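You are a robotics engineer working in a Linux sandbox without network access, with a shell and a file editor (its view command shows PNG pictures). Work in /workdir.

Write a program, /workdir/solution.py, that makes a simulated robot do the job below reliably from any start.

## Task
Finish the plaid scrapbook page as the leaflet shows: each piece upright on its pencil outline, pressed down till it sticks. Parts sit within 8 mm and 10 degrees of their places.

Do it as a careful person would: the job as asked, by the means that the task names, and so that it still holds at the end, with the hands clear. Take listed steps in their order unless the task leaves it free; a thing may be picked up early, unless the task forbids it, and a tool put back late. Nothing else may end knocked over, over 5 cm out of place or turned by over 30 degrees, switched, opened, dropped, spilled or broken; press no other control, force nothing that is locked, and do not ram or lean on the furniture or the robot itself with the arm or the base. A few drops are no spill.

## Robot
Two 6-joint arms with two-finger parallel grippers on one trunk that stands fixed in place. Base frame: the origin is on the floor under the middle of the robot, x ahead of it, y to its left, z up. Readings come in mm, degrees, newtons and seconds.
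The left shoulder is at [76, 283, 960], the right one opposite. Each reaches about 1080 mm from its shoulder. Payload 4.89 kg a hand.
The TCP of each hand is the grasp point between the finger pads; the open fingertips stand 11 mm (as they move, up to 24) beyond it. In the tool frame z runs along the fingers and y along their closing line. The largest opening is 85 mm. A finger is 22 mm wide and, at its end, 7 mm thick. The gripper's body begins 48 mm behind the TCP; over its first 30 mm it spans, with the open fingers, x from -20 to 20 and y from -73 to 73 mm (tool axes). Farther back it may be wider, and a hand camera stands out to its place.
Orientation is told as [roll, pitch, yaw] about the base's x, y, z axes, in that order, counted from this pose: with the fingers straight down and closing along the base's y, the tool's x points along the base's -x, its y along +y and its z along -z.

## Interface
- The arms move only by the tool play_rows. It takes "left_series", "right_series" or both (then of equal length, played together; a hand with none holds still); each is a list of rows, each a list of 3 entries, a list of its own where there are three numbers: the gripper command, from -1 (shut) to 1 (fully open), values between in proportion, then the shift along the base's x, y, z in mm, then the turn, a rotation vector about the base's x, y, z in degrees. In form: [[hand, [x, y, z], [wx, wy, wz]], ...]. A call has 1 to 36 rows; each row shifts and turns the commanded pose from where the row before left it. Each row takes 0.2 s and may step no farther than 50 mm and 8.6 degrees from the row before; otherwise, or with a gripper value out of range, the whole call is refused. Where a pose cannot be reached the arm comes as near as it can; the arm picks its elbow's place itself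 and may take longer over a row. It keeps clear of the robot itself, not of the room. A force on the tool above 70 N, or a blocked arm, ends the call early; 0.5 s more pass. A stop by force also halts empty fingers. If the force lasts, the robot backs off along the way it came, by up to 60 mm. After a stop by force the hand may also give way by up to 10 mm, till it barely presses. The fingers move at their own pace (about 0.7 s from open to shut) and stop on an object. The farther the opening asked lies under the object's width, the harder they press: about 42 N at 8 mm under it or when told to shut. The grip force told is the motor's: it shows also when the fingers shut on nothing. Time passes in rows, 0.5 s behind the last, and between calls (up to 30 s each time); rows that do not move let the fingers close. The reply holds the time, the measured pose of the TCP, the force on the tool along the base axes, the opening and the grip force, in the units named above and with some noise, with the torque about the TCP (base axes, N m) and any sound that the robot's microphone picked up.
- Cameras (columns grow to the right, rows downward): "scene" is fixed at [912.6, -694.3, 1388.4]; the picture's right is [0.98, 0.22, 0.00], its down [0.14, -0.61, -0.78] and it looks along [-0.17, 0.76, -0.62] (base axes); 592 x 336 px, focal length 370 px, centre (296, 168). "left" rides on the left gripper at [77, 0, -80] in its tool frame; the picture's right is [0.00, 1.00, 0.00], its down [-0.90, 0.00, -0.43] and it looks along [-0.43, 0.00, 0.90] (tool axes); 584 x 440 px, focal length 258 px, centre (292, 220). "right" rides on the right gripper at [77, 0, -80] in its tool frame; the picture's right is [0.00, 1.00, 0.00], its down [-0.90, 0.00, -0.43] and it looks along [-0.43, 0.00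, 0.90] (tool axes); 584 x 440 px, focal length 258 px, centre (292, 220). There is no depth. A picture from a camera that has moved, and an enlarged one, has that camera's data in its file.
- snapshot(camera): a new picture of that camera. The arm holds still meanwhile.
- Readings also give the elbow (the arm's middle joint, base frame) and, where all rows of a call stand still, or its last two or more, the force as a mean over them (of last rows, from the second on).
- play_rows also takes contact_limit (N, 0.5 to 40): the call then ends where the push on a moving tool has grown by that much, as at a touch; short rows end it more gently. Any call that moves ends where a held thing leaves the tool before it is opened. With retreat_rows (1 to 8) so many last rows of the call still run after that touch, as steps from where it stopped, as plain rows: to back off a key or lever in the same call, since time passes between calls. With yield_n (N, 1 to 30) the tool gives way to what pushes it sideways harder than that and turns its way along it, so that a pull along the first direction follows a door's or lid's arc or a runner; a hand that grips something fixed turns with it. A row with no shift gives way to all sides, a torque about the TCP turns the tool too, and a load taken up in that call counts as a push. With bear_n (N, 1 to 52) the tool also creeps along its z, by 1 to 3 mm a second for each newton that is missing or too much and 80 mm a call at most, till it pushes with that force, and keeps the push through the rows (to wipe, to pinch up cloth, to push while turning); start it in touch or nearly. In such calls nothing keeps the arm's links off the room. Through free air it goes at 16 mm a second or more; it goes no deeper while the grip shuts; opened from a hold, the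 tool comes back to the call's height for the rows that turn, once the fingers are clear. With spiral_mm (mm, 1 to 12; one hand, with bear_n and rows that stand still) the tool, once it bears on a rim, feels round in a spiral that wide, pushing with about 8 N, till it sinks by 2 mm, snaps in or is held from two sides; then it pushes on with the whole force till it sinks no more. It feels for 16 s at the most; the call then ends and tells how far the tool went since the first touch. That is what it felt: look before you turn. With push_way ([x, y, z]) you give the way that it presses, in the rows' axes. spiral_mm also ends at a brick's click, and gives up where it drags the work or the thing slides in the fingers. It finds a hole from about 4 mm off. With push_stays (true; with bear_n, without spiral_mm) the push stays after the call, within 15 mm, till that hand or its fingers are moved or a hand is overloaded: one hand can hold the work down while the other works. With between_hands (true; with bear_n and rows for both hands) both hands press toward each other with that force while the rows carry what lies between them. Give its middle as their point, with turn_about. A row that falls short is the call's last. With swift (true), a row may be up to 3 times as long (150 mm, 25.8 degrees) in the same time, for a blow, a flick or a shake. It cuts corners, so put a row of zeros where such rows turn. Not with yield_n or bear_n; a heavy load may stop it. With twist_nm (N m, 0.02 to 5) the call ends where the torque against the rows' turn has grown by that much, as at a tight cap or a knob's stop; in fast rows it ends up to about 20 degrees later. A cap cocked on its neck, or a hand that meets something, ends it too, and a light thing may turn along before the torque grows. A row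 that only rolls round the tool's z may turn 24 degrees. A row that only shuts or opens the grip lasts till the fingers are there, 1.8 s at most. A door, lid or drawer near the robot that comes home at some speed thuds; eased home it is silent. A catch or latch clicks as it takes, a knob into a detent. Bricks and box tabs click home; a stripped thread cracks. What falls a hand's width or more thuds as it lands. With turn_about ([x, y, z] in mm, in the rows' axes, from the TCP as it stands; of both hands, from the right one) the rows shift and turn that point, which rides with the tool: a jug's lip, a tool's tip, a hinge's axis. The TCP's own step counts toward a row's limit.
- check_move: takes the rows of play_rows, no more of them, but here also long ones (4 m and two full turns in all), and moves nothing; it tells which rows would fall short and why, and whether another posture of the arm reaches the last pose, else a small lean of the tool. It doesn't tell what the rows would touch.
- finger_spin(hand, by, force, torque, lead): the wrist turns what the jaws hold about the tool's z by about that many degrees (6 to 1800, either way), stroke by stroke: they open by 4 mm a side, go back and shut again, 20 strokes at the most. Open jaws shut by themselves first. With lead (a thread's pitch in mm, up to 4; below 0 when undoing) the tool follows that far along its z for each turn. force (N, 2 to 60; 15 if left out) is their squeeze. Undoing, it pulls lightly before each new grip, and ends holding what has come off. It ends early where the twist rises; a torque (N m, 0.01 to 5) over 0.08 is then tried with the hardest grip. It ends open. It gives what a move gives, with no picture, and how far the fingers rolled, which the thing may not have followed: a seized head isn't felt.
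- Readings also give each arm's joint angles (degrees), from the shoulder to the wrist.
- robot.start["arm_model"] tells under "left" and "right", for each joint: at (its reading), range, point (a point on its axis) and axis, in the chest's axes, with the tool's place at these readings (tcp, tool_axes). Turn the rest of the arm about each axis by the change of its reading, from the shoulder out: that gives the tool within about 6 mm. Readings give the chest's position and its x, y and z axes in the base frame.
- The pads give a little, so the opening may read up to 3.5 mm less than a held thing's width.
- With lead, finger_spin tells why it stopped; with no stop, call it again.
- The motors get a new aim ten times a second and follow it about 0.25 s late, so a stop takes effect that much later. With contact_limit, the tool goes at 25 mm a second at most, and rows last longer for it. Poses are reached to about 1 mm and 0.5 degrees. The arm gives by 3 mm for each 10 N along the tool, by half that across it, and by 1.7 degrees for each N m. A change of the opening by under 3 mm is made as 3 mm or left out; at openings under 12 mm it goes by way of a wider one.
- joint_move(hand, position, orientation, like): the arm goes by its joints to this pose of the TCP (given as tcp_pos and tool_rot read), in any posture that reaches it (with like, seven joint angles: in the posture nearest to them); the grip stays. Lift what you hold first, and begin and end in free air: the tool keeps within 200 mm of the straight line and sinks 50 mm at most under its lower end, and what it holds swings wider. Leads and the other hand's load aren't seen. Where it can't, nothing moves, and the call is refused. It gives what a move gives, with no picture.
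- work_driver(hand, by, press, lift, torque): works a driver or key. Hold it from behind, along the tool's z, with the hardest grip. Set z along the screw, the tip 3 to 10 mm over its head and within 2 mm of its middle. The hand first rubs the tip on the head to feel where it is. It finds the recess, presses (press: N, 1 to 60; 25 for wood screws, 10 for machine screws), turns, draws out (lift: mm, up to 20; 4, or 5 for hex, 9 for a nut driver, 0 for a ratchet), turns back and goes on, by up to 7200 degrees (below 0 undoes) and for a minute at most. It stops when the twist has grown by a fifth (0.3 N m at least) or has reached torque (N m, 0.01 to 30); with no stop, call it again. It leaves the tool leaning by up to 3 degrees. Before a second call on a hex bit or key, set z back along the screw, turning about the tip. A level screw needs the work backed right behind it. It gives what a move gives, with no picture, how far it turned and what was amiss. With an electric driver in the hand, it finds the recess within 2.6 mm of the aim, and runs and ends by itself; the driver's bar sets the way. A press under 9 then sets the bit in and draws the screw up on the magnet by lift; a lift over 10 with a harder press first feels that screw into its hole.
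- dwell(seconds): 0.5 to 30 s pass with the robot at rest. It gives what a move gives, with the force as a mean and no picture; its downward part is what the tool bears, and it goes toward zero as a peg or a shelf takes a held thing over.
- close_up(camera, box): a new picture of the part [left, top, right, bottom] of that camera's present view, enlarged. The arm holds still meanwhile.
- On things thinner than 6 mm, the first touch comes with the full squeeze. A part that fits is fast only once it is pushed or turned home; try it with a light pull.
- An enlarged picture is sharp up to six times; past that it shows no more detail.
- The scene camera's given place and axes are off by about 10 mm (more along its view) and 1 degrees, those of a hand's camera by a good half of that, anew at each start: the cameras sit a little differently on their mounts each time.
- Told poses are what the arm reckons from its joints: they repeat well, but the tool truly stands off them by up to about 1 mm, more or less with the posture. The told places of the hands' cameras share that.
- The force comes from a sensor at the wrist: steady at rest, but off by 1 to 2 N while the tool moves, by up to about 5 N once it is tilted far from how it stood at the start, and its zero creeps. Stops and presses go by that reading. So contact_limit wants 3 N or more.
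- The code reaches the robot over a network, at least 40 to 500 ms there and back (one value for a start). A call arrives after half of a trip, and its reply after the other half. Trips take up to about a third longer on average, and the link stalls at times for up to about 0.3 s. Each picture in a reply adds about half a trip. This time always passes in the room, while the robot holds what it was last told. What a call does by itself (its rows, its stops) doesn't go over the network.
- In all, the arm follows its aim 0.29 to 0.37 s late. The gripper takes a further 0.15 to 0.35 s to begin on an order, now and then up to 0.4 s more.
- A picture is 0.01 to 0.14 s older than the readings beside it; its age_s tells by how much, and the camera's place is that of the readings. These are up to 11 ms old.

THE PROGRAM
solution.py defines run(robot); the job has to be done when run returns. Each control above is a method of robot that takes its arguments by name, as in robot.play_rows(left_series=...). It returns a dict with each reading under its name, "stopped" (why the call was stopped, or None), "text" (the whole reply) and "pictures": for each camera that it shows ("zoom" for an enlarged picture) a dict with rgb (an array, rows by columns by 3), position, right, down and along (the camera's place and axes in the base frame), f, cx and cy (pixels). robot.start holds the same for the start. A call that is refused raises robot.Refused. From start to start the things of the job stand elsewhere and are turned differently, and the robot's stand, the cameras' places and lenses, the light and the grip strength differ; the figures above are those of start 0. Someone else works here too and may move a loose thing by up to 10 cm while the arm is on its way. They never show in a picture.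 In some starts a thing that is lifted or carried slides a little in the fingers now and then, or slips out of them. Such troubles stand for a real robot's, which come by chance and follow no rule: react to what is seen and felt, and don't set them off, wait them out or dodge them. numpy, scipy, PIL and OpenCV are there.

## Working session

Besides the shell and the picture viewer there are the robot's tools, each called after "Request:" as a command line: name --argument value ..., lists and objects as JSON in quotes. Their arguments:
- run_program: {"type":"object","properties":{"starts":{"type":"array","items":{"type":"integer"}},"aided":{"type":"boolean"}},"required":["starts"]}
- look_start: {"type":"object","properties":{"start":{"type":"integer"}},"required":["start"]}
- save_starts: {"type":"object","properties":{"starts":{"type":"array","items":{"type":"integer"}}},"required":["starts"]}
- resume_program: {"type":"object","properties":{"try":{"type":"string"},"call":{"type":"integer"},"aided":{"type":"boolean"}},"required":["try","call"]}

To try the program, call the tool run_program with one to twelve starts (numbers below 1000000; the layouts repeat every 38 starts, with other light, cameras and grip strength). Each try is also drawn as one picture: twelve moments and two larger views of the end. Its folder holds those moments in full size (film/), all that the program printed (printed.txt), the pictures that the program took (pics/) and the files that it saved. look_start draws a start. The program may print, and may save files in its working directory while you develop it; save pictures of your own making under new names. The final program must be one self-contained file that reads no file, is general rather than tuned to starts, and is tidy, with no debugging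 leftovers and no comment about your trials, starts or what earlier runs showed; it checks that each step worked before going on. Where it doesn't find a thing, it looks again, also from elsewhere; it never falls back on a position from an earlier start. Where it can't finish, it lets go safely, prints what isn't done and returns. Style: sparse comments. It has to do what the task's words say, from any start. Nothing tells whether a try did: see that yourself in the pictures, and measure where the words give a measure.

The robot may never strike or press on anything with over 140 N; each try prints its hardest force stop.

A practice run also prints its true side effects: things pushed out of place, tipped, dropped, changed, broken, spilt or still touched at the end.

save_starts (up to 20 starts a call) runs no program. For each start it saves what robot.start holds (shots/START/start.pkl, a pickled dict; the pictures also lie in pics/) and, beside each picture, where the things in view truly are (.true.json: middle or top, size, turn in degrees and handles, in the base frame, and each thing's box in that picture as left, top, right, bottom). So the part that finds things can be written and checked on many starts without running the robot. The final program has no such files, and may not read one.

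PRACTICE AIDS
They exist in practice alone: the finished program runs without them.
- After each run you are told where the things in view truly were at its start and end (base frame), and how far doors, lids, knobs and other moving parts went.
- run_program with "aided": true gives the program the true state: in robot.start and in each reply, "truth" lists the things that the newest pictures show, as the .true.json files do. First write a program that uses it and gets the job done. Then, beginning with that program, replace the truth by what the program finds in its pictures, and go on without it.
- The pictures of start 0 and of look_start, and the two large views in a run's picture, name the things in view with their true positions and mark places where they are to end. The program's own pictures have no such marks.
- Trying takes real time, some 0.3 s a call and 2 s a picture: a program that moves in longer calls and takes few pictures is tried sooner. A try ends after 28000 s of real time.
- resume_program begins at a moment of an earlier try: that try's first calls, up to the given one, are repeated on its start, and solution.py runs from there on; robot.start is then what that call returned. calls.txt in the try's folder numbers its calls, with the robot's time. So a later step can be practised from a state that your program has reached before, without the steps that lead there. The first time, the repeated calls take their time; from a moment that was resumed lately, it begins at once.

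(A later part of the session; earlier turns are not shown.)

```bash
cd /workdir; for d in 007_start4 008_start0 009_start0 010_start0 011_start0; do echo "=========== $d"; awk '/^def run/{p=1} p' runs/$d/solution.py | head -60 | cut -c1-220; echo ---; cat runs/$d/printed.txt | cut -c1-200 | head -50; done
```

```text
=========== 007_start4
def run(robot):
    b=B(robot); L,R=b.L,b.Rt
    L.go([400,330,1100],0,0,rest=1)
    for a in (R,L):
        a.go(gap=85)
        for (u,v,z,yaw,tilt) in ((0,0,360,45,12),(0,-130,300,45,-10),(-20,0,340,-45,12),(-130,0,300,-45,-10),(0,0,350,135,10),(0,0,280,90,10),(0,-30,220,45,5)):
            a.view(b.at(u,v,z),yaw,tilt,rest=2)
            a.snap(tag='cal')
            if z in(360,): 
                for u in (-80,80):
                    for v in (-100,0,100): a.zoom(b.at(u,v,0),70,'page')
        if a is R:
            for (u,v,half) in ((300,110,55),(205,20,30),(270,20,30),(335,20,30),(400,20,30),(235,-85,40),(330,-85,30),(398,-85,30)):
                if u in (300,): a.view(b.at(290,30,260),135,15,rest=2); a.snap(tag='over')
                a.zoom(b.at(u,v,10),half,'piece')
            a.view(b.at(0,-60,200),45,0)
            for gap,yaw,tilt in ((0,45,0),(26,45,0),(40,45,0),(57,45,0),(70,45,0),(85,45,0),(30,135,0),(30,135,10),(30,135,20),(30,135,30),(30,135,40)):
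                a.go(b.at(0,-60,45),yaw,tilt,gap=gap,rest=3,quiet=True)
                a.go(b.at(0,-60,ext(gap)+6),quiet=True)
                a.go(b.at(0,-60,0),step=1.5,contact_limit=4)
                a.snap(tag='touch')
                a.go(b.at(0,-60,45),quiet=True)
            a.go(b.at(0,-60,200),45,0,gap=85)
            a.go([400,-330,1100],0,0)
        else:
            a.view(b.at(-290,-10,300),45,15,rest=2); a.snap(tag='over')
            for (u,v,half) in ((-370,75,50),(-370,-70,50),(-270,105,45),(-270,0,45),(-270,-105,45),(-200,100,30),(-200,0,30),(-200,-100,30)):
                a.zoom(b.at(u,v,10),half,'piece')
    b.save()
---
left t 2.4 to [ 400.  330. 1100.] 0 0 -> [399.7, 329.7, 1100.3] [0.0, -0.1, 0.0] F [0.4, -0.6, -0.3] gap 85.2 0.0  []
right t 3.5 to [ 555.2 -232.1 1083.7] -0.4 0.2 -> [555.2, -232.1, 1083.7] [0.3, 0.2, -0.4] F [-0.3, -0.1, 0.1] gap 85.2 0.0  []
right t 6.2 to [ 723.6   65.8 1013.2] 45 12 -> [719.9, 60.1, 1014.9] [-0.3, 11.5, 44.0] F [0.0, -0.5, 0.5] gap 85.2 0.1  ['right hand out of reach, approached as far as the arm can: row 9 (row 9: join
right t 10.2 to [653.6  -4.1 982.1] 45 -10 -> [650.2, -9.9, 983.2] [0.2, -10.5, 44.0] F [0.3, 0.2, 0.4] gap 85.2 0.0  []
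right t 14.3 to [709.4  -3.  993.2] -45 12 -> [705.5, -8.5, 995.0] [-0.1, 11.4, -46.0] F [-0.6, 0.3, 0.8] gap 85.2 0.2  []
right t 16.5 to [653.6  52.8 982.1] -45 -10 -> [650.1, 46.8, 984.2] [0.3, -10.6, -46.0] F [0.6, -1.0, 0.3] gap 85.2 0.1  []
right t 23.0 to [ 638.3   68.1 1005.3] 135 10 -> [634.8, 62.2, 1006.8] [0.2, 9.4, 134.0] F [0.5, -1.2, 0.1] gap 85.2 0.1  []
right t 25.7 to [682.1  86.3 935.3] 90 10 -> [678.7, 80.1, 935.7] [0.2, 9.6, 89.1] F [0.3, -0.6, 0.4] gap 85.2 0.0  []
right t 28.6 to [710.2  52.4 881.1] 45 5 -> [707.0, 46.7, 881.2] [0.2, 4.4, 44.1] F [-0.2, 0.0, 1.1] gap 85.2 0.0  []
right t 32.8 to [ 870.4 -121.5  910.3] 135 15 -> [866.3, -127.9, 910.1] [-0.2, 14.6, 134.0] F [-0.2, -0.4, 0.1] gap 85.2 0.0  []
right t 38.6 to [694.1  36.4 867.5] 45 0 -> [689.9, 30.1, 867.4] [0.0, -0.5, 44.0] F [0.8, -0.7, -0.1] gap 85.2 0.0  []
right t 43.9 to [639.7 -18.1 747.5] 45 0 -> [635.6, -24.8, 771.6] [0.2, -0.7, 44.0] F [0.5, -0.5, 2.1] gap 0.0 13.5 stopped in row 8 (right hand): the force on the tool changed by as muc []
right t 50.2 to [639.7 -18.1 747.5] 45 0 -> [640.0, -18.0, 771.7] [0.1, 0.3, 45.3] F [0.0, -0.4, 1.4] gap 25.9 0.2 stopped in row 8 (right hand): the force on the tool changed by as muc []
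right t 56.4 to [639.7 -18.1 747.5] 45 0 -> [639.6, -18.1, 770.3] [-0.1, -0.1, 44.8] F [0.1, 0.4, 1.2] gap 40.1 0.2 stopped in row 7 (right hand): the force on the tool changed by as muc []
right t 62.7 to [639.7 -18.1 747.5] 45 0 -> [639.4, -18.2, 767.5] [0.0, 0.0, 45.3] F [0.8, -0.1, 1.5] gap 57.1 1.0 stopped in row 8 (right hand): the force on the tool changed by as muc []
right t 68.8 to [639.7 -18.1 747.5] 45 0 -> [639.9, -18.0, 764.1] [0.1, 0.0, 44.8] F [0.6, -0.1, 2.1] gap 70.1 0.3 stopped in row 7 (right hand): the force on the tool changed by as muc []
right t 75.1 to [639.7 -18.1 747.5] 45 0 -> [640.0, -17.7, 758.7] [0.1, 0.0, 44.8] F [0.7, -0.9, 2.5] gap 85.2 0.1 stopped in row 8 (right hand): the force on the tool changed by as muc []
right t 83.7 to [639.7 -18.1 747.5] 135 0 -> [639.1, -18.9, 771.3] [-0.4, -0.2, 135.2] F [0.3, -0.7, 1.8] gap 30.0 0.4 stopped in row 7 (right hand): the force on the tool changed by as muc []
right t 89.9 to [639.7 -18.1 747.5] 135 10 -> [639.7, -17.3, 772.8] [0.2, 10.3, 135.3] F [0.2, -0.8, 1.5] gap 30.0 0.1 stopped in row 7 (right hand): the force on the tool changed by as muc []
right t 95.8 to [639.7 -18.1 747.5] 135 20 -> [639.9, -18.2, 773.2] [-0.1, 19.9, 134.8] F [0.5, -0.8, 1.0] gap 30.0 0.0 stopped in row 5 (right hand): the force on the tool changed by as muc []
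right t 102.0 to [639.7 -18.1 747.5] 135 30 -> [639.6, -18.2, 772.8] [-0.1, 29.9, 134.9] F [0.9, -2.0, 1.0] gap 30.0 0.1 stopped in row 6 (right hand): the force on the tool changed by as muc []
right t 108.4 to [639.7 -18.1 747.5] 135 40 -> [640.0, -18.2, 771.8] [0.1, 40.2, 135.0] F [1.4, -2.4, 0.2] gap 30.0 0.0 stopped in row 7 (right hand): the force on the tool changed by as muc []
right t 113.4 to [639.7 -18.1 947.5] 45 0 -> [639.1, -18.3, 948.1] [0.1, -0.1, 44.9] F [0.1, -0.5, 0.1] gap 85.2 0.2  []
right t 116.4 to [ 400. -330. 1100.] 0 0 -> [399.6, -330.5, 1100.0] [0.3, -0.2, 0.0] F [0.3, -0.7, 0.8] gap 85.2 0.0  []
left t 117.5 to [ 400.  330. 1100.] 0 0 -> [399.8, 329.6, 1100.3] [0.0, 0.0, 0.0] F [-0.3, -0.6, -0.1] gap 85.2 0.0  []
left t 121.0 to [ 723.6   65.8 1013.2] 45 12 -> [722.9, 65.6, 1013.2] [-0.2, 11.9, 44.9] F [-0.8, -0.4, 0.9] gap 85.2 0.0  []
left t 124.6 to [653.6  -4.1 982.1] 45 -10 -> [653.1, -3.9, 982.5] [0.1, -10.0, 45.0] F [1.2, 0.3, -0.6] gap 85.2 0.1  []
left t 128.7 to [709.4  -3.  993.2] -45 12 -> [709.2, -3.0, 993.9] [-0.2, 12.1, -44.9] F [0.4, -0.6, -1.0] gap 85.2 0.0  []
left t 130.9 to [653.6  52.8 982.1] -45 -10 -> [653.3, 53.3, 982.8] [-0.1, -9.8, -44.8] F [-0.3, -0.4, 0.6] gap 85.2 0.0  []
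left t 137.4 to [ 638.3   68.1 1005.3] 135 10 -> [638.3, 68.0, 1005.2] [0.0, 10.0, 135.2] F [-0.3, -0.4, 0.5] gap 85.2 0.0  []
left t 140.2 to [682.1  86.3 935.3] 90 10 -> [681.8, 85.7, 935.1] [0.0, 9.8, 90.2] F [-1.1, -0.1, 1.2] gap 85.2 0.1  []
left t 143.1 to [710.2  52.4 881.1] 45 5 -> [710.2, 52.4, 880.2] [0.0, 4.8, 44.8] F [-0.5, 0.2, 0.7] gap 85.2 0.0  []
left t 146.2 to [507.9 260.3 950.3] 45 15 -> [507.9, 260.3, 950.0] [0.1, 14.8, 45.1] F [-1.5, -0.2, 0.9] gap 85.2 0.1  []
=========== 008_start0
def run(robot):
    b=B(robot); L,R=b.L,b.Rt
    R.go([400,-330,1100],0,0,quiet=True)
    a=L
    for name,src,dst,ang,W,forces in (('snapshot',(-370,75),(-113,88),5,57,(0,3,6,10,15,20,30,40)),('bauble',(-270,108),(22,10.5),0,42,(0,4,8,12,16,20,30,40))):
        a.go(b.at(*src,80),45,0,gap=W+12,quiet=True); tr(a,name)
        a.go(b.at(*src,10.5-4+tipz(W)),step=15,rest=1)
        a.go(gap=W-4,rest=1); tr(a,name)
        a.go(b.at(*src,55),step=10); tr(a,name)
        a.go(b.at(*dst,55),45+ang,step=25,rest=1); tr(a,name)
        a.go(b.at(*dst,tipz(W)+6),step=10)
        a.go(b.at(*dst,tipz(W)-3),step=1,contact_limit=3); tr(a,name)
        z=a.p[2]-b.o[2]
        for F in forces:
            if F:
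                a.go(gap=W+5,rest=1,quiet=True)
                a.go(b.at(*dst,45),quiet=True)
                a.go(gap=0,quiet=True)
                a.go(b.at(*dst,5+24.2+1.5),step=8,quiet=True)
                print('PRESS',F)
                a.go(rest=5,bear_n=F); a.sync()
                a.go(b.at(*dst,45),quiet=True)
                a.go(gap=W+6,quiet=True); tr(a,name)
                a.go(b.at(*dst,tipz(W)+1.2),step=8,quiet=True)
                a.go(gap=W-4,rest=1)
            r=a.go(a.p+[0,0,4],step=.7,contact_limit=3)
            tr(a,name)
            if r['stopped']: break
            a.go(b.at(*dst,tipz(W)-3),step=1,contact_limit=3)
        a.go(gap=W+5,rest=1)
        a.go(b.at(*dst,80),quiet=True); tr(a,name)
    b.save()
---
   TRUTH snapshot [(np.float64(-370.3), np.float64(74.6), 755.0, 0.0, 0, [753.0, 758.0]), (np.float64(-369.6), np.float64(-70.3), 755.0, 0.0, 0, [753.0, 758.0])]
left t 5.9 to [509.5 375.  773.7] 45 0 -> [509.1, 375.3, 773.6] [0.1, 0.3, 44.9] F [0.0, 0.4, 0.3] gap 69.2 0.1  []
left t 7.8 to [509.5 375.  773.7] 45 0 -> [509.1, 375.2, 773.9] [0.0, 0.2, 44.9] F [0.1, 0.3, -0.1] gap 57.4 19.7  []
   TRUTH snapshot [(np.float64(-370.3), np.float64(74.6), 756.0, 0.0, 0, [753.0, 758.0]), (np.float64(-369.6), np.float64(-70.3), 755.0, 0.0, 0, [753.0, 758.0])]
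left t 9.4 to [509.5 375.  802.5] 45 0 -> [509.3, 375.2, 802.1] [0.0, 0.3, 44.9] F [0.1, 0.6, -0.6] gap 57.4 20.0  []
   TRUTH snapshot [(np.float64(-370.3), np.float64(74.6), 784.0, 0.0, 0, [782.0, 787.0]), (np.float64(-369.6), np.float64(-70.3), 755.0, 0.0, 0, [753.0, 758.0])]
left t 12.8 to [700.4 202.5 802.5] 50 0 -> [700.4, 202.4, 802.1] [0.0, -0.1, 49.9] F [-0.1, 0.8, -0.2] gap 57.4 20.5  []
   TRUTH snapshot [(np.float64(-112.2), np.float64(88.1), 784.0, 5.0, 0, [781.0, 787.0]), (np.float64(-369.6), np.float64(-70.3), 755.0, 0.0, 0, [753.0, 758.0])]
left t 14.6 to [700.4 202.5 773.2] 50 0 -> [700.6, 202.5, 772.7] [-0.1, -0.1, 50.0] F [0.3, -0.1, -0.1] gap 57.4 20.4  []
left t 16.6 to [700.4 202.5 764.2] 50 0 -> [700.7, 202.3, 768.7] [-0.1, 0.0, 50.0] F [0.8, 0.4, 0.9] gap 57.4 20.9 stopped in row 7 (left hand): the force on the tool changed by as much []
   TRUTH snapshot [(np.float64(-112.2), np.float64(88.1), 750.0, 5.0, 0, [748.0, 753.0]), (np.float64(-369.6), np.float64(-70.3), 755.0, 0.0, 0, [753.0, 758.0])]
left t 18.8 to [700.7 202.3 772.7] 50.0 0.0 -> [700.7, 202.0, 772.7] [-0.1, -0.1, 50.0] F [-0.4, 0.5, -0.3] gap 57.4 20.2  []
   TRUTH snapshot [(np.float64(-112.2), np.float64(88.1), 755.0, 5.0, 0, [752.0, 757.0]), (np.float64(-369.6), np.float64(-70.3), 755.0, 0.0, 0, [753.0, 758.0])]
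left t 21.1 to [700.4 202.5 764.2] 50.0 0.0 -> [700.5, 202.2, 768.6] [-0.1, -0.1, 50.0] F [-0.2, 0.3, 0.3] gap 57.4 20.5 stopped in row 7 (left hand): the force on the tool changed by as much []
PRESS 3
left t 29.1 to [700.4 202.5 778.2] 50.0 -0.1 -> [700.8, 202.3, 776.1] [0.2, 0.3, 49.9] F [-0.3, 0.6, 2.7] gap 0.0 31.9  []
   TRUTH snapshot [(np.float64(-112.2), np.float64(88.1), 750.0, 5.0, 0, [748.0, 753.0]), (np.float64(-369.6), np.float64(-70.3), 755.0, 0.0, 0, [753.0, 758.0])]
left t 35.2 to [700.4 202.5 768.4] 49.9 0.3 -> [700.5, 203.4, 768.2] [-0.1, -0.1, 49.9] F [0.4, -0.1, 0.5] gap 57.4 20.3  []
left t 37.2 to [700.4 202.5 772.4] 49.9 0.3 -> [700.6, 203.3, 772.1] [-0.1, -0.1, 49.9] F [0.0, 0.6, -0.2] gap 57.4 19.6  []
   TRUTH snapshot [(np.float64(-112.9), np.float64(87.4), 754.0, 5.0, 0, [752.0, 757.0]), (np.float64(-369.6), np.float64(-70.3), 755.0, 0.0, 0, [753.0, 758.0])]
left t 39.5 to [700.4 202.5 764.2] 49.9 0.3 -> [700.4, 203.3, 768.1] [-0.1, -0.1, 49.9] F [0.3, 0.2, -1.0] gap 57.4 19.7 stopped in row 6 (left hand): the force on the tool changed by as much []
PRESS 6
left t 47.1 to [700.4 202.5 778.2] 49.9 -0.1 -> [700.3, 201.9, 776.2] [-0.1, 0.0, 49.9] F [-1.6, 0.0, 6.5] gap 0.0 32.1  []
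   TRUTH snapshot [(np.float64(-112.9), np.float64(87.4), 750.0, 5.0, 0, [748.0, 753.0]), (np.float64(-369.6), np.float64(-70.3), 755.0, 0.0, 0, [753.0, 758.0])]
left t 53.1 to [700.4 202.5 768.4] 49.9 0.0 -> [700.4, 202.5, 767.2] [0.0, 0.2, 49.9] F [-0.1, -0.7, 3.4] gap 57.4 20.1  []
left t 54.1 to [700.4 202.5 772.4] 49.9 0.0 -> [700.2, 202.5, 767.2] [0.0, 0.2, 49.9] F [0.0, 0.3, 1.0] gap 57.4 20.0 stopped in row 1 (left hand): the force on the tool changed by as much []
   TRUTH snapshot [(np.float64(-112.9), np.float64(87.4), 750.0, 5.0, 0, [748.0, 753.0]), (np.float64(-369.6), np.float64(-70.3), 755.0, 0.0, 0, [753.0, 758.0])]
left t 55.9 to [700.2 202.5 767.2] 49.9 0.2 -> [700.3, 202.5, 767.2] [0.0, 0.2, 49.9] F [0.3, 0.4, 0.1] gap 61.9 0.2  []
   TRUTH snapshot [(np.float64(-112.9), np.float64(87.4), 750.0, 5.0, 0, [748.0, 753.0]), (np.float64(-369.6), np.float64(-70.3), 755.0, 0.0, 0, [753.0, 758.0])]
   TRUTH bauble [(np.float64(-269.9), np.float64(104.3), 755.0, 0.0, 0, [753.0, 758.0])]
left t 60.9 to [603.5 327.6 776.4] 45 0 -> [603.5, 328.1, 775.8] [0.3, -0.1, 45.1] F [0.0, 0.5, 0.3] gap 54.0 0.1  []
left t 62.7 to [603.5 327.6 776.4] 45 0 -> [603.5, 328.2, 775.8] [0.3, -0.1, 45.1] F [0.0, 0.5, 0.2] gap 41.4 20.4  []
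   TRUTH bauble [(np.float64(-271.3), np.float64(104.3), 756.0, 0.0, 0, [753.0, 758.0])]
left t 64.3 to [603.5 327.6 802.5] 45 0 -> [603.3, 328.5, 802.5] [0.3, -0.1, 45.1] F [0.0, 0.4, -1.0] gap 41.4 20.2  []
   TRUTH bauble [(np.float64(-271.3), np.float64(104.3), 782.0, 0.0, 0, [780.0, 785.0])]
left t 68.1 to [741.1  52.2 802.5] 45 0 -> [740.5, 52.0, 802.2] [0.3, -0.1, 45.1] F [0.0, 0.8, 0.4] gap 41.4 20.7  []
   TRUTH bauble [(np.float64(22.1), np.float64(6.1), 782.0, 0.0, 0, [779.0, 784.0])]
left t 69.8 to [741.1  52.2 775.9] 45 0 -> [741.2, 52.3, 775.4] [0.3, -0.1, 45.1] F [-0.2, 0.2, 0.0] gap 41.4 20.0  []
left t 71.8 to [741.1  52.2 766.9] 45 0 -> [740.9, 52.3, 770.5] [0.3, -0.1, 45.1] F [0.2, 0.5, 0.4] gap 41.4 19.7 stopped in row 7 (left hand): the force on the tool changed by as much []
   TRUTH bauble [(np.float64(22.1), np.float64(6.1), 751.0, 0.0, 0, [748.0, 753.0])]
left t 74.0 to [740.9  52.3 774.5] 45.1 -0.1 -> [741.3, 52.3, 774.3] [0.2, -0.1, 45.1] F [0.3, 0.2, -1.9] gap 41.4 20.3  []
   TRUTH bauble [(np.float64(22.1), np.float64(6.1), 754.0, 0.0, 0, [752.0, 757.0])]
left t 76.6 to [741.1  52.2 766.9] 45.1 -0.1 -> [741.2, 52.1, 770.4] [0.3, -0.1, 45.1] F [0.3, 0.4, 0.3] gap 41.4 20.0 stopped in row 7 (left hand): the force on the tool changed by as much []
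PRESS 4
left t 84.2 to [741.1  52.2 778.2] 45.1 -0.1 -> [741.2, 52.1, 775.9] [-0.4, -0.2, 45.1] F [-1.0, 1.0, 4.7] gap 0.0 32.1  []
   TRUTH bauble [(np.float64(22.8), np.float64(6.8), 750.0, 0.0, 0, [748.0, 753.0])]
left t 90.3 to [741.1  52.2 771.1] 45.1 -0.2 -> [741.4, 52.9, 769.7] [0.0, -0.2, 45.1] F [0.0, 0.3, -0.1] gap 41.4 19.7  []
left t 92.3 to [741.1  52.2 775.1] 45.1 -0.2 -> [741.1, 52.9, 773.7] [0.0, -0.2, 45.1] F [-0.2, 0.4, -0.4] gap 41.4 20.4  []
   TRUTH bauble [(np.float64(21.4), np.float64(6.8), 754.0, 0.0, 0, [752.0, 757.0])]
left t 94.5 to [741.1  52.2 766.9] 45.1 -0.2 -> [741.0, 52.9, 769.9] [0.0, -0.2, 45.1] F [-0.1, 0.5, 0.7] gap 41.4 19.9 stopped in row 6 (left hand): the force on the tool changed by as much []
=========== 009_start0
def run(robot):
    b=B(robot); L,R=b.L,b.Rt
    R.go([400,-330,1100],0,0,quiet=True)
    a=L
    for name,src,dst,ang,W,forces in (('snapshot',(-370,75),(-113,88),5,57,(5,8,12,16,20,30,40)),('bell',(-270,-125),(120,-16),0,42,(5,8,12,16,20,30,40)),('bow',(-200,104),(22,63),0,38,(5,8,12,16,20,30,40))):
        a.go(b.at(*src,80),45,0,gap=W+12,quiet=True); tr(a,name)
        a.go(b.at(*src,10.5-4+tipz(W)),step=15,rest=1,quiet=True)
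        a.go(gap=W-4,rest=1)
        a.go(b.at(*src,55),step=10,quiet=True)
        a.go(b.at(*dst,55),45+ang,step=25,rest=1,quiet=True); tr(a,name)
< truncated lines 160-235 >
...0.1, 49.7] F [-7.9, 2.3, 30.8] gap 0.0 31.6  []
left t 121.8 to [700.4 202.5 768.7] 49.8 -0.1 -> [700.8, 202.6, 769.8] [0.0, -0.1, 49.8] F [-1.0, 0.5, 3.3] gap 57.4 18.8  []
left t 122.8 to [700.4 202.5 773.7] 49.8 -0.1 -> [700.8, 202.6, 769.8] [0.0, -0.1, 49.8] F [0.5, 0.5, 0.5] gap 56.6 18.7 stopped in row 2 (left hand): the force on the tool changed by as much []
   TRUTH snapshot [(-112.2, 88.1, 750.0, 5.0, 0, [748.0, 753.0]), (-369.6, -70.3, 755.0, 0.0, 0, [753.0, 758.0])]
left t 126.2 to [700.8 202.6 781.8] 49.8 -0.1 -> [700.8, 202.4, 781.3] [0.0, -0.1, 49.8] F [0.1, 0.5, -0.3] gap 56.6 18.1  []
   TRUTH snapshot [(-112.2, 88.1, 762.0, 5.0, 0, [759.0, 765.0]), (-369.6, -70.3, 755.0, 0.0, 0, [753.0, 758.0])]
left t 129.9 to [700.4 202.5 764.2] 49.8 -0.1 -> [701.0, 202.5, 770.0] [0.0, 0.0, 49.8] F [-0.1, 0.5, 1.1] gap 56.6 18.4 stopped in row 14 (left hand): the force on the tool changed by as muc []
left t 131.3 to [701.  202.5 770. ] 49.8 0.0 -> [701.0, 202.5, 770.0] [0.0, 0.0, 49.8] F [0.1, 0.2, 0.4] gap 61.6 0.1  []
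   TRUTH snapshot [(-112.2, 88.1, 750.0, 5.0, 0, [748.0, 753.0]), (-369.6, -70.3, 755.0, 0.0, 0, [753.0, 758.0])]
   TRUTH bell [(-269.9, -105.0, 755.0, 0.0, 0, [753.0, 758.0])]
left t 138.4 to [438.8 162.9 776.4] 45 0 -> [438.9, 162.1, 776.7] [0.1, 0.3, 45.2] F [-0.1, -0.2, 0.1] gap 42.2 20.5  []
   TRUTH bell [(121.1, 4.6, 781.0, 1.0, 0, [779.0, 784.0])]
left t 148.0 to [791.6 -35.8 766.9] 45 0 -> [792.5, -36.5, 771.5] [0.1, 0.3, 45.2] F [0.1, 0.1, 1.2] gap 42.2 20.3 stopped in row 8 (left hand): the force on the tool changed by as much []
   TRUTH bell [(121.1, 4.6, 750.0, 1.0, 0, [748.0, 753.0])]
PRESS 5
left t 156.5 to [807.  -22.  778.2] 45.2 0.3 -> [806.6, -22.1, 776.1] [0.1, 0.2, 45.2] F [-0.8, 0.8, 4.3] gap 0.0 32.1  []
left t 162.8 to [791.6 -35.8 771.4] 45.3 -0.1 -> [792.4, -35.3, 771.2] [-0.2, -0.1, 45.3] F [0.0, 0.4, 0.7] gap 42.2 20.1  []
left t 165.2 to [791.6 -35.8 776.4] 45.3 -0.1 -> [792.1, -35.6, 775.8] [-0.2, -0.1, 45.3] F [0.3, 0.6, -0.5] gap 42.2 20.8  []
   TRUTH bell [(120.4, 3.9, 755.0, 1.0, 0, [753.0, 758.0])]
=========== 010_start0
def run(robot):
    b=B(robot); L,R=b.L,b.Rt
    R.go([400,-330,1100],0,0,quiet=True)
    a=L
    def carry(name,src,dst,ang,W):
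        a.go(b.at(*src,80),45,0,gap=W+12,quiet=True); a.sync()
        a.go(b.at(*src,10.5-4.5+tipz(W)),step=15,rest=1,quiet=True)
        a.go(gap=W-4,rest=1)
        a.go(b.at(*src,55),step=10,quiet=True)
        a.go(b.at(*dst,55),45+ang,step=25,rest=1,quiet=True)
        a.go(b.at(*dst,tipz(W)+6),step=10,quiet=True)
        a.go(b.at(*dst,tipz(W)-3),step=1,contact_limit=3); tr(a,name)
        a.go(gap=W+5,rest=1,quiet=True)
        a.go(b.at(*dst,50),quiet=True)
    def press(at,F,rows=5):
        a.go(b.at(*at,45),gap=0,quiet=True); a.go(rest=2,quiet=True); a.sync()
        a.go(b.at(*at,5+24.2+1.5),step=8,quiet=True)
        print('PRESS',F,rows)
        a.go(rest=rows,bear_n=F); a.sync()
        a.go(b.at(*at,60),quiet=True); a.sync()
    def nudge(name,start,d,n=6):
        a.go(b.at(*start,50),gap=0,quiet=True); a.go(rest=2,quiet=True); a.sync()
        a.go(b.at(*start,24.2+1.8),step=8,quiet=True); tr(a,name)
        out=[]
        for i in range(n):
            r=a.go(a.p+d[0]*U+d[1]*V,rest=3,quiet=True)
            F=np.array(r['left_mean force']); q=np.array(a.get('tcp_pos'))-b.o
            out.append((round(q@U,1),round(q@V,1),round(F@U,2),round(F@V,2),F[2]))
            if np.hypot(F[0],F[1])>12: break
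        print('NUDGE',out); tr(a,name)
        a.go(b.at(*start,24.2+1.8),quiet=True)
        a.go(b.at(*start,50),quiet=True)
    carry('snapshot',(-370,75),(-113,88),5,57)
    press((-113,88),45,25)
    nudge('snapshot',(-113+28.6+7+2,88+3),(-1,0))
    carry('snapshot',(-370,-70),(-43,80),-4,57)
    for p in ((-43,80),(-43,105),(-43,55),(-58,80),(-28,80)): press(p,25,5)
    nudge('snapshot',(-43+28.6+7+2,80-2.5),(-1,0))
    carry('bauble',(-270,108),(22,10.5),0,42)
    press((22,10),10,5)
    nudge('bauble',(22+21+7+2,10.5),(-1,0))
    a.go(b.at(0,0,100),gap=85)
    b.save()
---
left t 7.4 to [509.5 375.  773.2] 45.0 0.2 -> [509.8, 375.4, 772.6] [0.0, 0.2, 44.9] F [0.3, 0.4, 0.3] gap 57.4 19.6  []
left t 15.4 to [700.4 202.5 764.2] 50 0.2 -> [701.7, 202.1, 767.8] [-0.2, -0.1, 49.9] F [-0.2, 0.7, 0.2] gap 57.4 20.2 stopped in row 7 (left hand): the force on the tool changed by as much []
   TRUTH snapshot [(-111.5, 87.4, 751.0, 5.0, 0, [748.0, 753.0]), (-369.6, -70.3, 755.0, 0.0, 0, [753.0, 758.0])]
PRESS 45 25
left t 28.6 to [700.4 202.5 778.2] 49.9 0.2 -> [702.6, 202.1, 775.6] [-0.5, -0.1, 49.9] F [-6.7, 1.6, 44.4] gap 0.0 32.0  []
   TRUTH snapshot [(-110.1, 88.8, 750.0, 5.0, 0, [748.0, 753.0]), (-369.6, -70.3, 755.0, 0.0, 0, [753.0, 758.0])]
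NUDGE [(-75.3, 90.8, 0.04, 0.15, 0.22), (-76.5, 90.9, 0.92, 0.79, 1.75), (-77.2, 90.3, 2.22, 0.91, 4.0), (-78.4, 90.6, 2.74, -0.22, 5.34), (-78.6, 90.6, 2.89, -0.46, 5.4), (-80.1, 90.5, 3.47, 0.22, 5.
   TRUTH snapshot [(-112.9, 88.8, 750.0, 5.0, 0, [748.0, 753.0]), (-369.6, -70.3, 755.0, 0.0, 0, [753.0, 758.0])]
left t 51.9 to [407.  272.5 773.2] 45.3 -0.2 -> [407.2, 272.3, 773.3] [0.2, 0.0, 45.3] F [-0.3, 0.9, 0.6] gap 57.4 19.5  []
left t 60.8 to [744.2 147.3 764.2] 41 -0.2 -> [744.8, 147.6, 768.2] [0.2, -0.2, 41.0] F [0.4, 0.6, -0.2] gap 57.4 20.1 stopped in row 8 (left hand): the force on the tool changed by as much []
   TRUTH snapshot [(-113.7, 88.1, 750.0, 5.0, 0, [748.0, 753.0]), (-43.7, 80.3, 751.0, -4.0, 0, [748.0, 753.0])]
PRESS 25 5
left t 70.0 to [744.2 147.3 778.2] 41.0 -0.1 -> [744.9, 147.2, 775.9] [-0.3, 0.0, 41.0] F [-6.7, 2.7, 25.0] gap 0.0 32.4  []
PRESS 25 5
left t 76.6 to [761.9 165.  778.2] 41.0 -0.1 -> [762.5, 164.9, 775.8] [0.0, -0.2, 40.9] F [-6.4, 2.9, 24.7] gap 0.0 31.8  []
PRESS 25 5
left t 83.2 to [726.6 129.6 778.2] 40.9 0.0 -> [727.4, 129.9, 775.8] [0.0, -0.2, 41.0] F [-6.0, 2.6, 24.2] gap 0.0 32.2  []
PRESS 25 5
left t 89.7 to [733.6 157.9 778.2] 40.9 -0.3 -> [734.0, 157.7, 776.0] [0.0, -0.2, 40.9] F [-6.5, 2.8, 25.0] gap 0.0 31.8  []
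PRESS 25 5
left t 96.2 to [754.9 136.7 778.2] 40.9 -0.2 -> [755.3, 136.9, 775.9] [-0.1, -0.2, 40.9] F [-6.7, 3.0, 25.5] gap 0.0 32.1  []
   TRUTH snapshot [(-111.5, 88.8, 750.0, 5.0, 0, [748.0, 753.0]), (-41.5, 81.0, 750.0, -4.0, 0, [748.0, 753.0])]
NUDGE [(-6.6, 78.3, -0.04, 0.18, 0.42), (-7.9, 77.9, 0.68, 0.28, 0.36), (-8.6, 78.5, 0.81, -0.02, 0.27), (-9.9, 78.1, 0.76, 0.04, 0.45), (-9.9, 78.1, 0.57, 0.16, 0.41), (-11.3, 77.6, 0.37, 0.33, 0.9)]
   TRUTH snapshot [(-115.8, 87.4, 750.0, 6.0, 0, [748.0, 753.0]), (-45.8, 81.0, 750.0, -4.0, 0, [748.0, 753.0])]
left t 118.6 to [603.5 327.6 775.9] 44.8 -0.1 -> [604.2, 327.3, 775.7] [0.1, 0.0, 44.8] F [0.4, 0.3, 0.4] gap 41.4 20.4  []
left t 127.2 to [741.1  52.2 766.9] 45 -0.1 -> [741.9, 51.5, 770.6] [0.2, 0.0, 45.3] F [0.4, 0.1, 0.7] gap 41.4 20.3 stopped in row 7 (left hand): the force on the tool changed by as much []
   TRUTH bauble [(22.8, 6.8, 751.0, 1.0, 0, [748.0, 753.0])]
PRESS 10 5
left t 136.6 to [740.7  51.9 778.2] 45.3 0.0 -> [740.6, 51.5, 776.1] [-0.2, 0.2, 45.3] F [-2.5, 1.5, 8.9] gap 0.0 31.5  []
   TRUTH bauble [(22.8, 6.8, 750.0, 1.0, 0, [748.0, 753.0])]
NUDGE [(52.2, 11.1, -0.05, 0.37, 0.2), (50.8, 10.7, 0.18, 0.25, 0.18), (49.9, 11.4, 0.51, 0.04, 0.27), (48.8, 10.8, 0.81, 0.22, 0.3), (48.1, 11.1, 1.03, -0.12, 0.37), (46.9, 10.9, 0.62, 0.3, 0.39)]
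   TRUTH bauble [(20.0, 6.8, 750.0, 0.0, 0, [748.0, 753.0])]
left t 154.7 to [718.1  60.4 847.5] 45.3 0.0 -> [718.2, 60.0, 847.6] [0.0, 0.0, 45.3] F [0.8, 0.3, -0.4] gap 82.8 0.0  []
=========== 011_start0
def run(robot):
    b=B(robot); L,R=b.L,b.Rt
    R.go([400,-330,1100],0,0,quiet=True)
    a=L
    def pick(src,W,z=10.5,yaw=45):
        a.go(b.at(*src,60),yaw,0,gap=W+12,quiet=True); a.sync()
        a.go(b.at(*src,z-(5.3 if z>6 else 4.2)+tipz(W)),yaw,0,step=15,rest=1,quiet=True)
        a.go(gap=W-(4 if z>6 else 10),rest=1,quiet=True)
    def put(dst,ang,W):
        a.go(a.p+25*Z,step=10,quiet=True)
        a.go(b.at(*dst,50),45+ang,step=25,rest=1,quiet=True)
        a.go(b.at(*dst,tipz(W)+5),step=10,quiet=True)
        a.go(b.at(*dst,tipz(W)-3),step=1,contact_limit=3)
        a.go(gap=W+5,rest=1,quiet=True)
        a.go(b.at(*dst,50),quiet=True)
    def press(at,F,rows=5):
        a.go(b.at(*at,45),gap=0,quiet=True); a.go(rest=2,quiet=True); a.sync()
        a.go(b.at(*at,5+24.2+1.5),step=8,quiet=True)
        r=a.go(rest=rows,bear_n=F,quiet=True); a.sync()
        print('PRESS',F,rows,a.get('wrist_force'))
        a.go(b.at(*at,60),quiet=True); a.sync()
    def pull(n=7):
        out=[]
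        for i in range(n):
            r=a.go(a.p+Z*(1 if i else 0),rest=3,quiet=True); F=r['left_mean force']
            out.append((round(a.get('tcp_pos')[2]-747.5,1),round(F[2],1)))
            if F[2]<-16: break
        print('PULL',out,a.get('finger_gap')); return F[2]
    pick((-370,-70),57); put((-60,10),0,57); tr(a,'snapshot')
    R.go(b.at(90,-50,60),-45,0,gap=0,quiet=True); R.go(rest=2,quiet=True); R.sync()
    R.go(b.at(90,-50,24.2+1.5),step=8,quiet=True)
    R.go(rest=5,bear_n=45,push_stays=True)
    press((-60,10),25); pick((-60,10),57,5); f=pull(); tr(a,'snapshot')
    if f<-2:
        a.go(a.p-5*Z,quiet=True); a.go(gap=65,rest=1,quiet=True); a.go(a.p+40*Z,quiet=True)
        pick((-370,75),57); dst,ang=(-113,88),5
    else: dst,ang=(-43,80),-4
    put(dst,ang,57); tr(a,'snapshot')
    for F in (0,1.5,2.5,4,7,20):
        if F: press(dst,F)
        pick(dst,57,5,45+ang); f=pull()
        a.go(b.at(*dst,tipz(57)+1),step=2,rest=1,quiet=True); a.go(gap=63,rest=1,quiet=True); a.go(b.at(*dst,50),quiet=True); tr(a,'snapshot')
    R.sync(); R.go(R.p+60*Z,quiet=True); R.sync(); R.go([400,-330,1100],0,0,quiet=True)
    def tilted(name,src,dst,off,yaw,t,W):
        s=np.sin(np.radians(t)); d=-np.array([np.cos(np.radians(yaw)),np.sin(np.radians(yaw)),0])
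        rel=off*U+Z*(tipz(W,t)-5.5)-d*(ext(W)-10)*s; z=att(yaw,t)[:,2]
        a.go(b.at(0,0,150),yaw,t,gap=W+14,quiet=True); a.sync()
        p=b.at(*src,10.5)+rel
        a.go(p-45*z,yaw,t,rest=2); tr(a,name)
        a.go(p,step=10,rest=2); a.go(gap=W-4,rest=1); tr(a,name)
        a.go(p-35*z,step=8,quiet=True)
        p=b.at(*dst,5)+rel
        a.go(p+20*Z,step=25,rest=1); tr(a,name)
        a.go(p+4*Z,step=8,quiet=True); a.go(p-4*Z,step=1,contact_limit=3)
        a.go(gap=W+6,rest=1,quiet=True); a.go(a.p+50*Z,quiet=True); tr(a,name)
    tilted('banner',(300,110),(-77,-20),-45,135,35,26)
    a.go(a.p+100*Z,quiet=True); a.go([400,330,1100],0,0,quiet=True)
    a=R
    tilted('letter l',(400,20),(-57,-68),0,-135,25,29)
    a.go(b.at(0,0,150),gap=85,quiet=True)
---
left t 15.9 to [682.7 109.8 764.2] 45 0 -> [683.1, 110.0, 767.0] [-0.2, 0.3, 44.9] F [0.5, -0.2, 0.8] gap 56.6 20.2 stopped in row 8 (left hand): the force on the tool changed by as much []
   TRUTH snapshot [(-370.3, 74.6, 755.0, 0.0, 0, [753.0, 758.0]), (-59.9, 8.9, 750.0, 0.0, 0, [748.0, 753.0])]
right t 27.7 to [746.4 -38.6 773.2] -44.9 0.1 -> [746.4, -38.2, 771.4] [0.3, -0.1, -44.9] F [-13.2, -4.4, 45.0] gap 0.0 31.4  []
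PRESS 25 5 [-7.5, 2.8, 27.0]
PULL [(21.3, 3.1), (21.3, 1.1), (22.4, -0.2), (23.0, -0.5), (23.8, -0.5), (25.7, -0.5), (26.2, -0.6)] 57.4
   TRUTH snapshot [(-370.3, 74.6, 755.0, 0.0, 0, [753.0, 758.0]), (-59.9, 11.7, 755.0, 0.0, 0, [753.0, 758.0])]
left t 57.9 to [744.2 147.3 764.2] 41 0 -> [744.6, 146.8, 768.9] [-0.2, 0.3, 41.0] F [0.5, 0.4, 0.2] gap 57.4 36.2 stopped in row 6 (left hand): the force on the tool changed by as much []
   TRUTH snapshot [(-370.3, 74.6, 755.0, 0.0, 0, [753.0, 758.0]), (-41.5, 82.4, 750.0, -4.0, 0, [748.0, 753.0])]
PULL [(20.9, 1.0), (21.8, 0.2), (23.3, -0.1), (24.1, -0.5), (24.8, -0.4), (25.6, -0.5), (26.9, -0.3)] 57.4
   TRUTH snapshot [(-370.3, 74.6, 755.0, 0.0, 0, [753.0, 758.0]), (-42.2, 83.1, 750.0, -4.0, 0, [748.0, 753.0])]
PRESS 1.5 5 [1.8, 0.3, 2.7]
PULL [(22.0, 0.9), (22.0, 1.0), (22.8, 0.0), (24.2, -0.3), (24.9, -0.5), (26.3, -0.4), (27.1, -0.3)] 56.6
   TRUTH snapshot [(-370.3, 74.6, 755.0, 0.0, 0, [753.0, 758.0]), (-42.9, 82.4, 750.0, -4.0, 0, [748.0, 753.0])]
PRESS 2.5 5 [1.4, 0.4, 2.7]
PULL [(20.6, 1.2), (21.2, 0.4), (21.8, 0.4), (22.6, 0.1), (24.0, -0.4), (24.9, -0.5), (26.3, -0.4)] 56.6
   TRUTH snapshot [(-370.3, 74.6, 755.0, 0.0, 0, [753.0, 758.0]), (-42.2, 81.7, 750.0, -4.0, 0, [748.0, 753.0])]
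PRESS 4 5 [1.9, 0.2, 3.1]
PULL [(21.0, 1.1), (21.8, 0.1), (22.5, -0.0), (23.4, -0.4), (24.5, -0.3), (25.2, -0.4), (26.6, -0.3)] 56.6
   TRUTH snapshot [(-370.3, 74.6, 755.0, 0.0, 0, [753.0, 758.0]), (-42.9, 82.4, 750.0, -4.0, 0, [748.0, 753.0])]
PRESS 7 5 [-0.4, 0.8, 6.8]
PULL [(21.2, 3.0), (21.2, 1.8), (21.2, 0.9), (22.9, 0.1), (23.6, -0.1), (24.4, -0.2), (25.0, -0.4)] 56.6
   TRUTH snapshot [(-370.3, 74.6, 755.0, 0.0, 0, [753.0, 758.0]), (-42.9, 81.0, 750.0, -4.0, 0, [748.0, 753.0])]
PRESS 20 5 [-6.2, 1.5, 19.8]
PULL [(20.0, 1.2), (21.4, 0.1), (22.3, -0.1), (22.8, -0.1), (23.7, 0.2), (24.9, -0.2), (26.1, 0.3)] 56.6
   TRUTH snapshot [(-370.3, 74.6, 755.0, 0.0, 0, [753.0, 758.0]), (-42.2, 81.7, 750.0, -4.0, 0, [748.0, 753.0])]
left t 233.5 to [952.2 -18.2 814.6] 135 35 -> [951.4, -18.6, 814.9] [0.0, 35.3, 135.1] F [0.8, 0.5, 1.2] gap 39.9 0.0  []
   TRUTH banner [(300.0, 110.0, 755.0, 0.0, 0, [753.0, 758.0])]
left t 235.9 to [970.5 -36.5 777.7] 135 35 -> [970.0, -36.6, 778.3] [0.0, 35.3, 135.1] F [0.8, 0.4, 0.9] gap 39.9 0.1  []
left t 237.5 to [970.5 -36.5 777.7] 135 35 -> [970.0, -37.5, 778.4] [0.0, 35.3, 134.5] F [0.6, 0.8, 1.2] gap 25.8 20.2  []
   TRUTH banner [(300.0, 110.0, 756.0, 0.0, 0, [753.0, 758.0])]
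left t 243.6 to [612.  138.2 792.2] 135 35 -> [612.3, 136.7, 792.0] [0.0, 35.0, 134.7] F [1.4, 0.0, 0.7] gap 25.8 19.8  []
   TRUTH banner [(-76.2, -20.1, 769.0, 0.0, 0, [766.0, 771.0])]
left t 246.7 to [612.  138.2 768.2] 135 35 -> [612.4, 136.5, 773.7] [0.0, 35.1, 134.7] F [0.9, 0.2, 1.3] gap 25.8 20.0 stopped in row 5 (left hand): the force on the tool changed by as much []
   TRUTH banner [(-76.2, -20.1, 750.0, 0.0, 0, [748.0, 753.0])]
right t 265.3 to [ 997.5 -225.9  818.9] -135 25 -> [997.4, -224.7, 819.0] [0.3, 24.9, -134.7] F [0.4, -0.2, 0.3] gap 42.9 0.0  []
   TRUTH letter l [(399.7, 20.2, 755.0, 0.0, 0, [753.0, 758.0])]
right t 267.8 to [1010.9 -212.5  778.2] -135 25 -> [1010.8, -211.7, 778.2] [0.3, 24.9, -134.7] F [0.5, 0.0, 0.8] gap 42.9 0.1  []
right t 270.0 to [1010.9 -212.5  778.2] -135 25 -> [1010.7, -211.7, 778.3] [0.3, 24.9, -134.7] F [0.5, 0.0, 0.9] gap 28.9 20.6  []
   TRUTH letter l [(399.7, 20.2, 756.0, 0.0, 0, [753.0, 758.0])]
right t 276.9 to [625.6  48.5 792.7] -135 25 -> [625.6, 49.2, 792.0] [0.1, 24.6, -134.8] F [0.5, -0.4, 0.2] gap 28.9 20.2  []
   TRUTH letter l [(-57.1, -67.5, 769.0, 0.0, 1, [767.0, 772.0])]
right t 280.1 to [625.6  48.5 768.7] -135 25 -> [625.8, 49.2, 774.3] [0.1, 24.6, -134.8] F [0.4, -0.3, 1.1] gap 28.9 20.0 stopped in row 5 (right hand): the force on the tool changed by as muc []
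   TRUTH letter l [(-57.1, -67.5, 750.0, 0.0, 0, [748.0, 753.0])]
```

```bash
cd /workdir; for d in 012_start0 ; do echo "=========== $d"; awk '/^def run/{p=1} p' runs/$d/solution.py | head -60 | cut -c1-200; echo ---; cat runs/$d/printed.txt | cut -c1-260 | head -60; done; echo; cat runs/012_start3/printed.txt | cut -c1-260 | head -30; grep -l -i nudge runs/*/solution.py dev/*.py
```

```text
=========== 012_start0
def run(robot):
    b=B(robot); L,R=b.L,b.Rt
    R.go([400,-330,1100],0,0,quiet=True)
    a=L
    def pick(src,W,z=10.5,yaw=45):
        a.go(b.at(*src,60),yaw,0,gap=W+12,quiet=True); a.sync()
        a.go(b.at(*src,z-5.3+tipz(W)),yaw,0,step=15,rest=1,quiet=True)
        a.go(gap=W-4,rest=1,quiet=True)
    def put(dst,ang,W):
        a.go(a.p+25*Z,step=10,quiet=True)
        a.go(b.at(*dst,50),45+ang,step=25,rest=1,quiet=True)
        a.go(b.at(*dst,tipz(W)+1.2),step=8,rest=1,quiet=True)
        a.go(gap=W+5,rest=1,quiet=True)
        a.go(b.at(*dst,50),quiet=True)
    def press(at,F,rows=5):
        a.go(b.at(*at,45),gap=0,quiet=True); a.sync()
        a.go(b.at(*at,5+24.2+1.5),step=8,quiet=True)
        r=a.go(rest=rows,bear_n=F,quiet=True); a.sync()
        print('PRESS',F,rows,a.get('wrist_force'))
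        a.go(b.at(*at,50),quiet=True); a.sync()
    def where():
        p=a.snap(); o={}
        for t in p['truth']:
            d=np.array(t['centre'])-b.o
            if abs(d@U)<160: o[t['name'][-6:]]=(round(d@U,1),round(d@V,1),t['yaw']+45)
        print('   ',o); return o['bauble']
    def nudge(s,n=3,d=2):
        u,v,_=where(); start=(u-s*(21+7+1.5),v+3)
        a.go(b.at(*start,50),gap=0,quiet=True); a.sync()
        a.go(b.at(*start,24.2+1.3),step=8,quiet=True)
        out=[]
        for i in range(n):
            r=a.go(a.p+s*d*U,rest=3,quiet=True); F=np.array(r['left_mean force'])
            out.append((round(F@U,2),round(F[2],2)))
            if np.hypot(F[0],F[1])>15: break
        print('NUDGE',s,out)
        a.go(b.at(*start,24.2+1.3),quiet=True); a.go(b.at(*start,50),quiet=True)
        return where()
    pick((-200,-100),37.6); put((22,-45),0,37.6)
    pick((-270,108),42); put((20,10.5),0,42)
    a.go(gap=0,rest=3,quiet=True)
    s=1; u,v,_=nudge(s)
    for F in (2,4,6,10,20):
        press((u,v+3),F); s=-s; u,v,_=nudge(s)
    R.go(b.at(120,-110,60),-45,0,gap=0,quiet=True); R.go(rest=2,quiet=True); R.sync()
    R.go(b.at(120,-110,24.2+1.5),step=8,quiet=True)
    R.go(rest=5,bear_n=45,push_stays=True)
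    u,v,_=nudge(-s,10,1)
    press((u,v+3),35); u,v,_=nudge(s,10,1)
    R.sync(); R.go(R.p+60*Z,quiet=True); R.sync(); R.go([400,-330,1100],0,0,quiet=True)
    a.go(b.at(0,0,150),gap=85,quiet=True)
    b.save()
---
    {'bauble': (21.4, 6.8, 0.0), 'rd bow': (22.8, -45.6, 0.0)}
NUDGE 1 [(-0.28, -0.25), (-0.3, -0.33), (-0.51, -0.2)]
    {'bauble': (25.6, 6.8, 0.0), 'rd bow': (22.8, -45.6, 0.0)}
PRESS 2 5 [-0.2, 0.7, 3.2]
    {'bauble': (25.6, 6.8, 0.0), 'rd bow': (22.8, -45.6, 0.0)}
NUDGE -1 [(-0.07, -0.1), (0.18, -0.2), (0.83, -0.03)]
    {'bauble': (22.8, 6.8, 0.0), 'rd bow': (20.0, -45.6, 0.0)}
PRESS 4 5 [-1.0, 0.7, 4.7]
    {'bauble': (22.8, 6.8, 0.0), 'rd bow': (20.0, -45.6, 0.0)}
NUDGE 1 [(-0.54, 0.12), (-1.26, 0.24), (-1.43, 0.24)]
    {'bauble': (25.6, 6.8, 0.0), 'rd bow': (22.8, -45.6, 0.0)}
PRESS 6 5 [-1.5, 1.6, 6.3]
    {'bauble': (25.6, 6.8, 0.0), 'rd bow': (22.8, -45.6, 0.0)}
NUDGE -1 [(-0.03, -0.13), (0.78, 0.06), (0.53, 0.04)]
    {'bauble': (22.8, 6.8, 0.0), 'rd bow': (20.7, -46.3, 0.0)}
PRESS 10 5 [-2.7, 1.9, 10.4]
    {'bauble': (22.8, 6.8, 0.0), 'rd bow': (20.7, -46.3, 0.0)}
NUDGE 1 [(-0.16, 0.1), (-0.88, 0.23), (-1.0, 0.25)]
    {'bauble': (26.4, 6.1, 0.0), 'rd bow': (23.5, -46.3, 0.0)}
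PRESS 20 5 [-5.6, 2.8, 20.3]
    {'bauble': (26.4, 6.1, 0.0), 'rd bow': (23.5, -46.3, 0.0)}
NUDGE -1 [(-0.08, 0.25), (0.77, 0.13), (0.9, 0.22)]
    {'bauble': (22.8, 6.8, 0.0), 'rd bow': (20.0, -45.6, 0.0)}
right t 127.9 to [ 725.2 -102.3  773.2] -44.7 0.2 -> [726.0, -101.8, 771.1] [0.2, 0.0, -44.6] F [-11.7, -4.3, 42.9] gap 0.0 32.0  []
    {'bauble': (23.5, 7.5, 1.0), 'rd bow': (20.7, -44.9, 0.0)}
NUDGE 1 [(0.11, 0.29), (-0.3, 0.04), (-0.98, 0.36), (-3.2, 1.08), (-6.39, 1.85), (-7.09, 2.02), (-8.78, 2.42), (-9.11, 2.57), (-9.07, 2.5), (-10.88, 2.67)]
    {'bauble': (26.4, 10.3, 0.0), 'rd bow': (23.5, -42.0, 0.0)}
PRESS 35 5 [-10.6, 4.4, 35.2]
    {'bauble': (26.4, 10.3, 0.0), 'rd bow': (23.5, -42.0, 0.0)}
NUDGE -1 [(0.08, 0.53), (0.21, 0.49), (0.42, 0.43), (0.45, 0.64), (2.67, 0.31), (4.08, 0.23), (0.52, 0.03), (0.28, 0.03), (0.25, -0.02), (0.16, 0.23)]
    {'bauble': (18.6, 11.0, 1.0), 'rd bow': (22.8, -41.3, 0.0)}

    {'rd bow': (22.8, -45.6, -1.0)}
Traceback (most recent call last):
  File "solution.py", line 102, in run
    s=1; u,v,_=nudge(s)
               ~~~~~^^^
  File "solution.py", line 88, in nudge
    u,v,_=where(); start=(u-s*(21+7+1.5),v+3)
          ~~~~~^^
  File "solution.py", line 86, in where
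    print('   ',o); return o['bauble']
                           ~^^^^^^^^^^
KeyError: 'bauble'
runs/010_start0/solution.py
runs/012_start0/solution.py
runs/012_start3/solution.py
dev/e6.py
dev/e8.py
```

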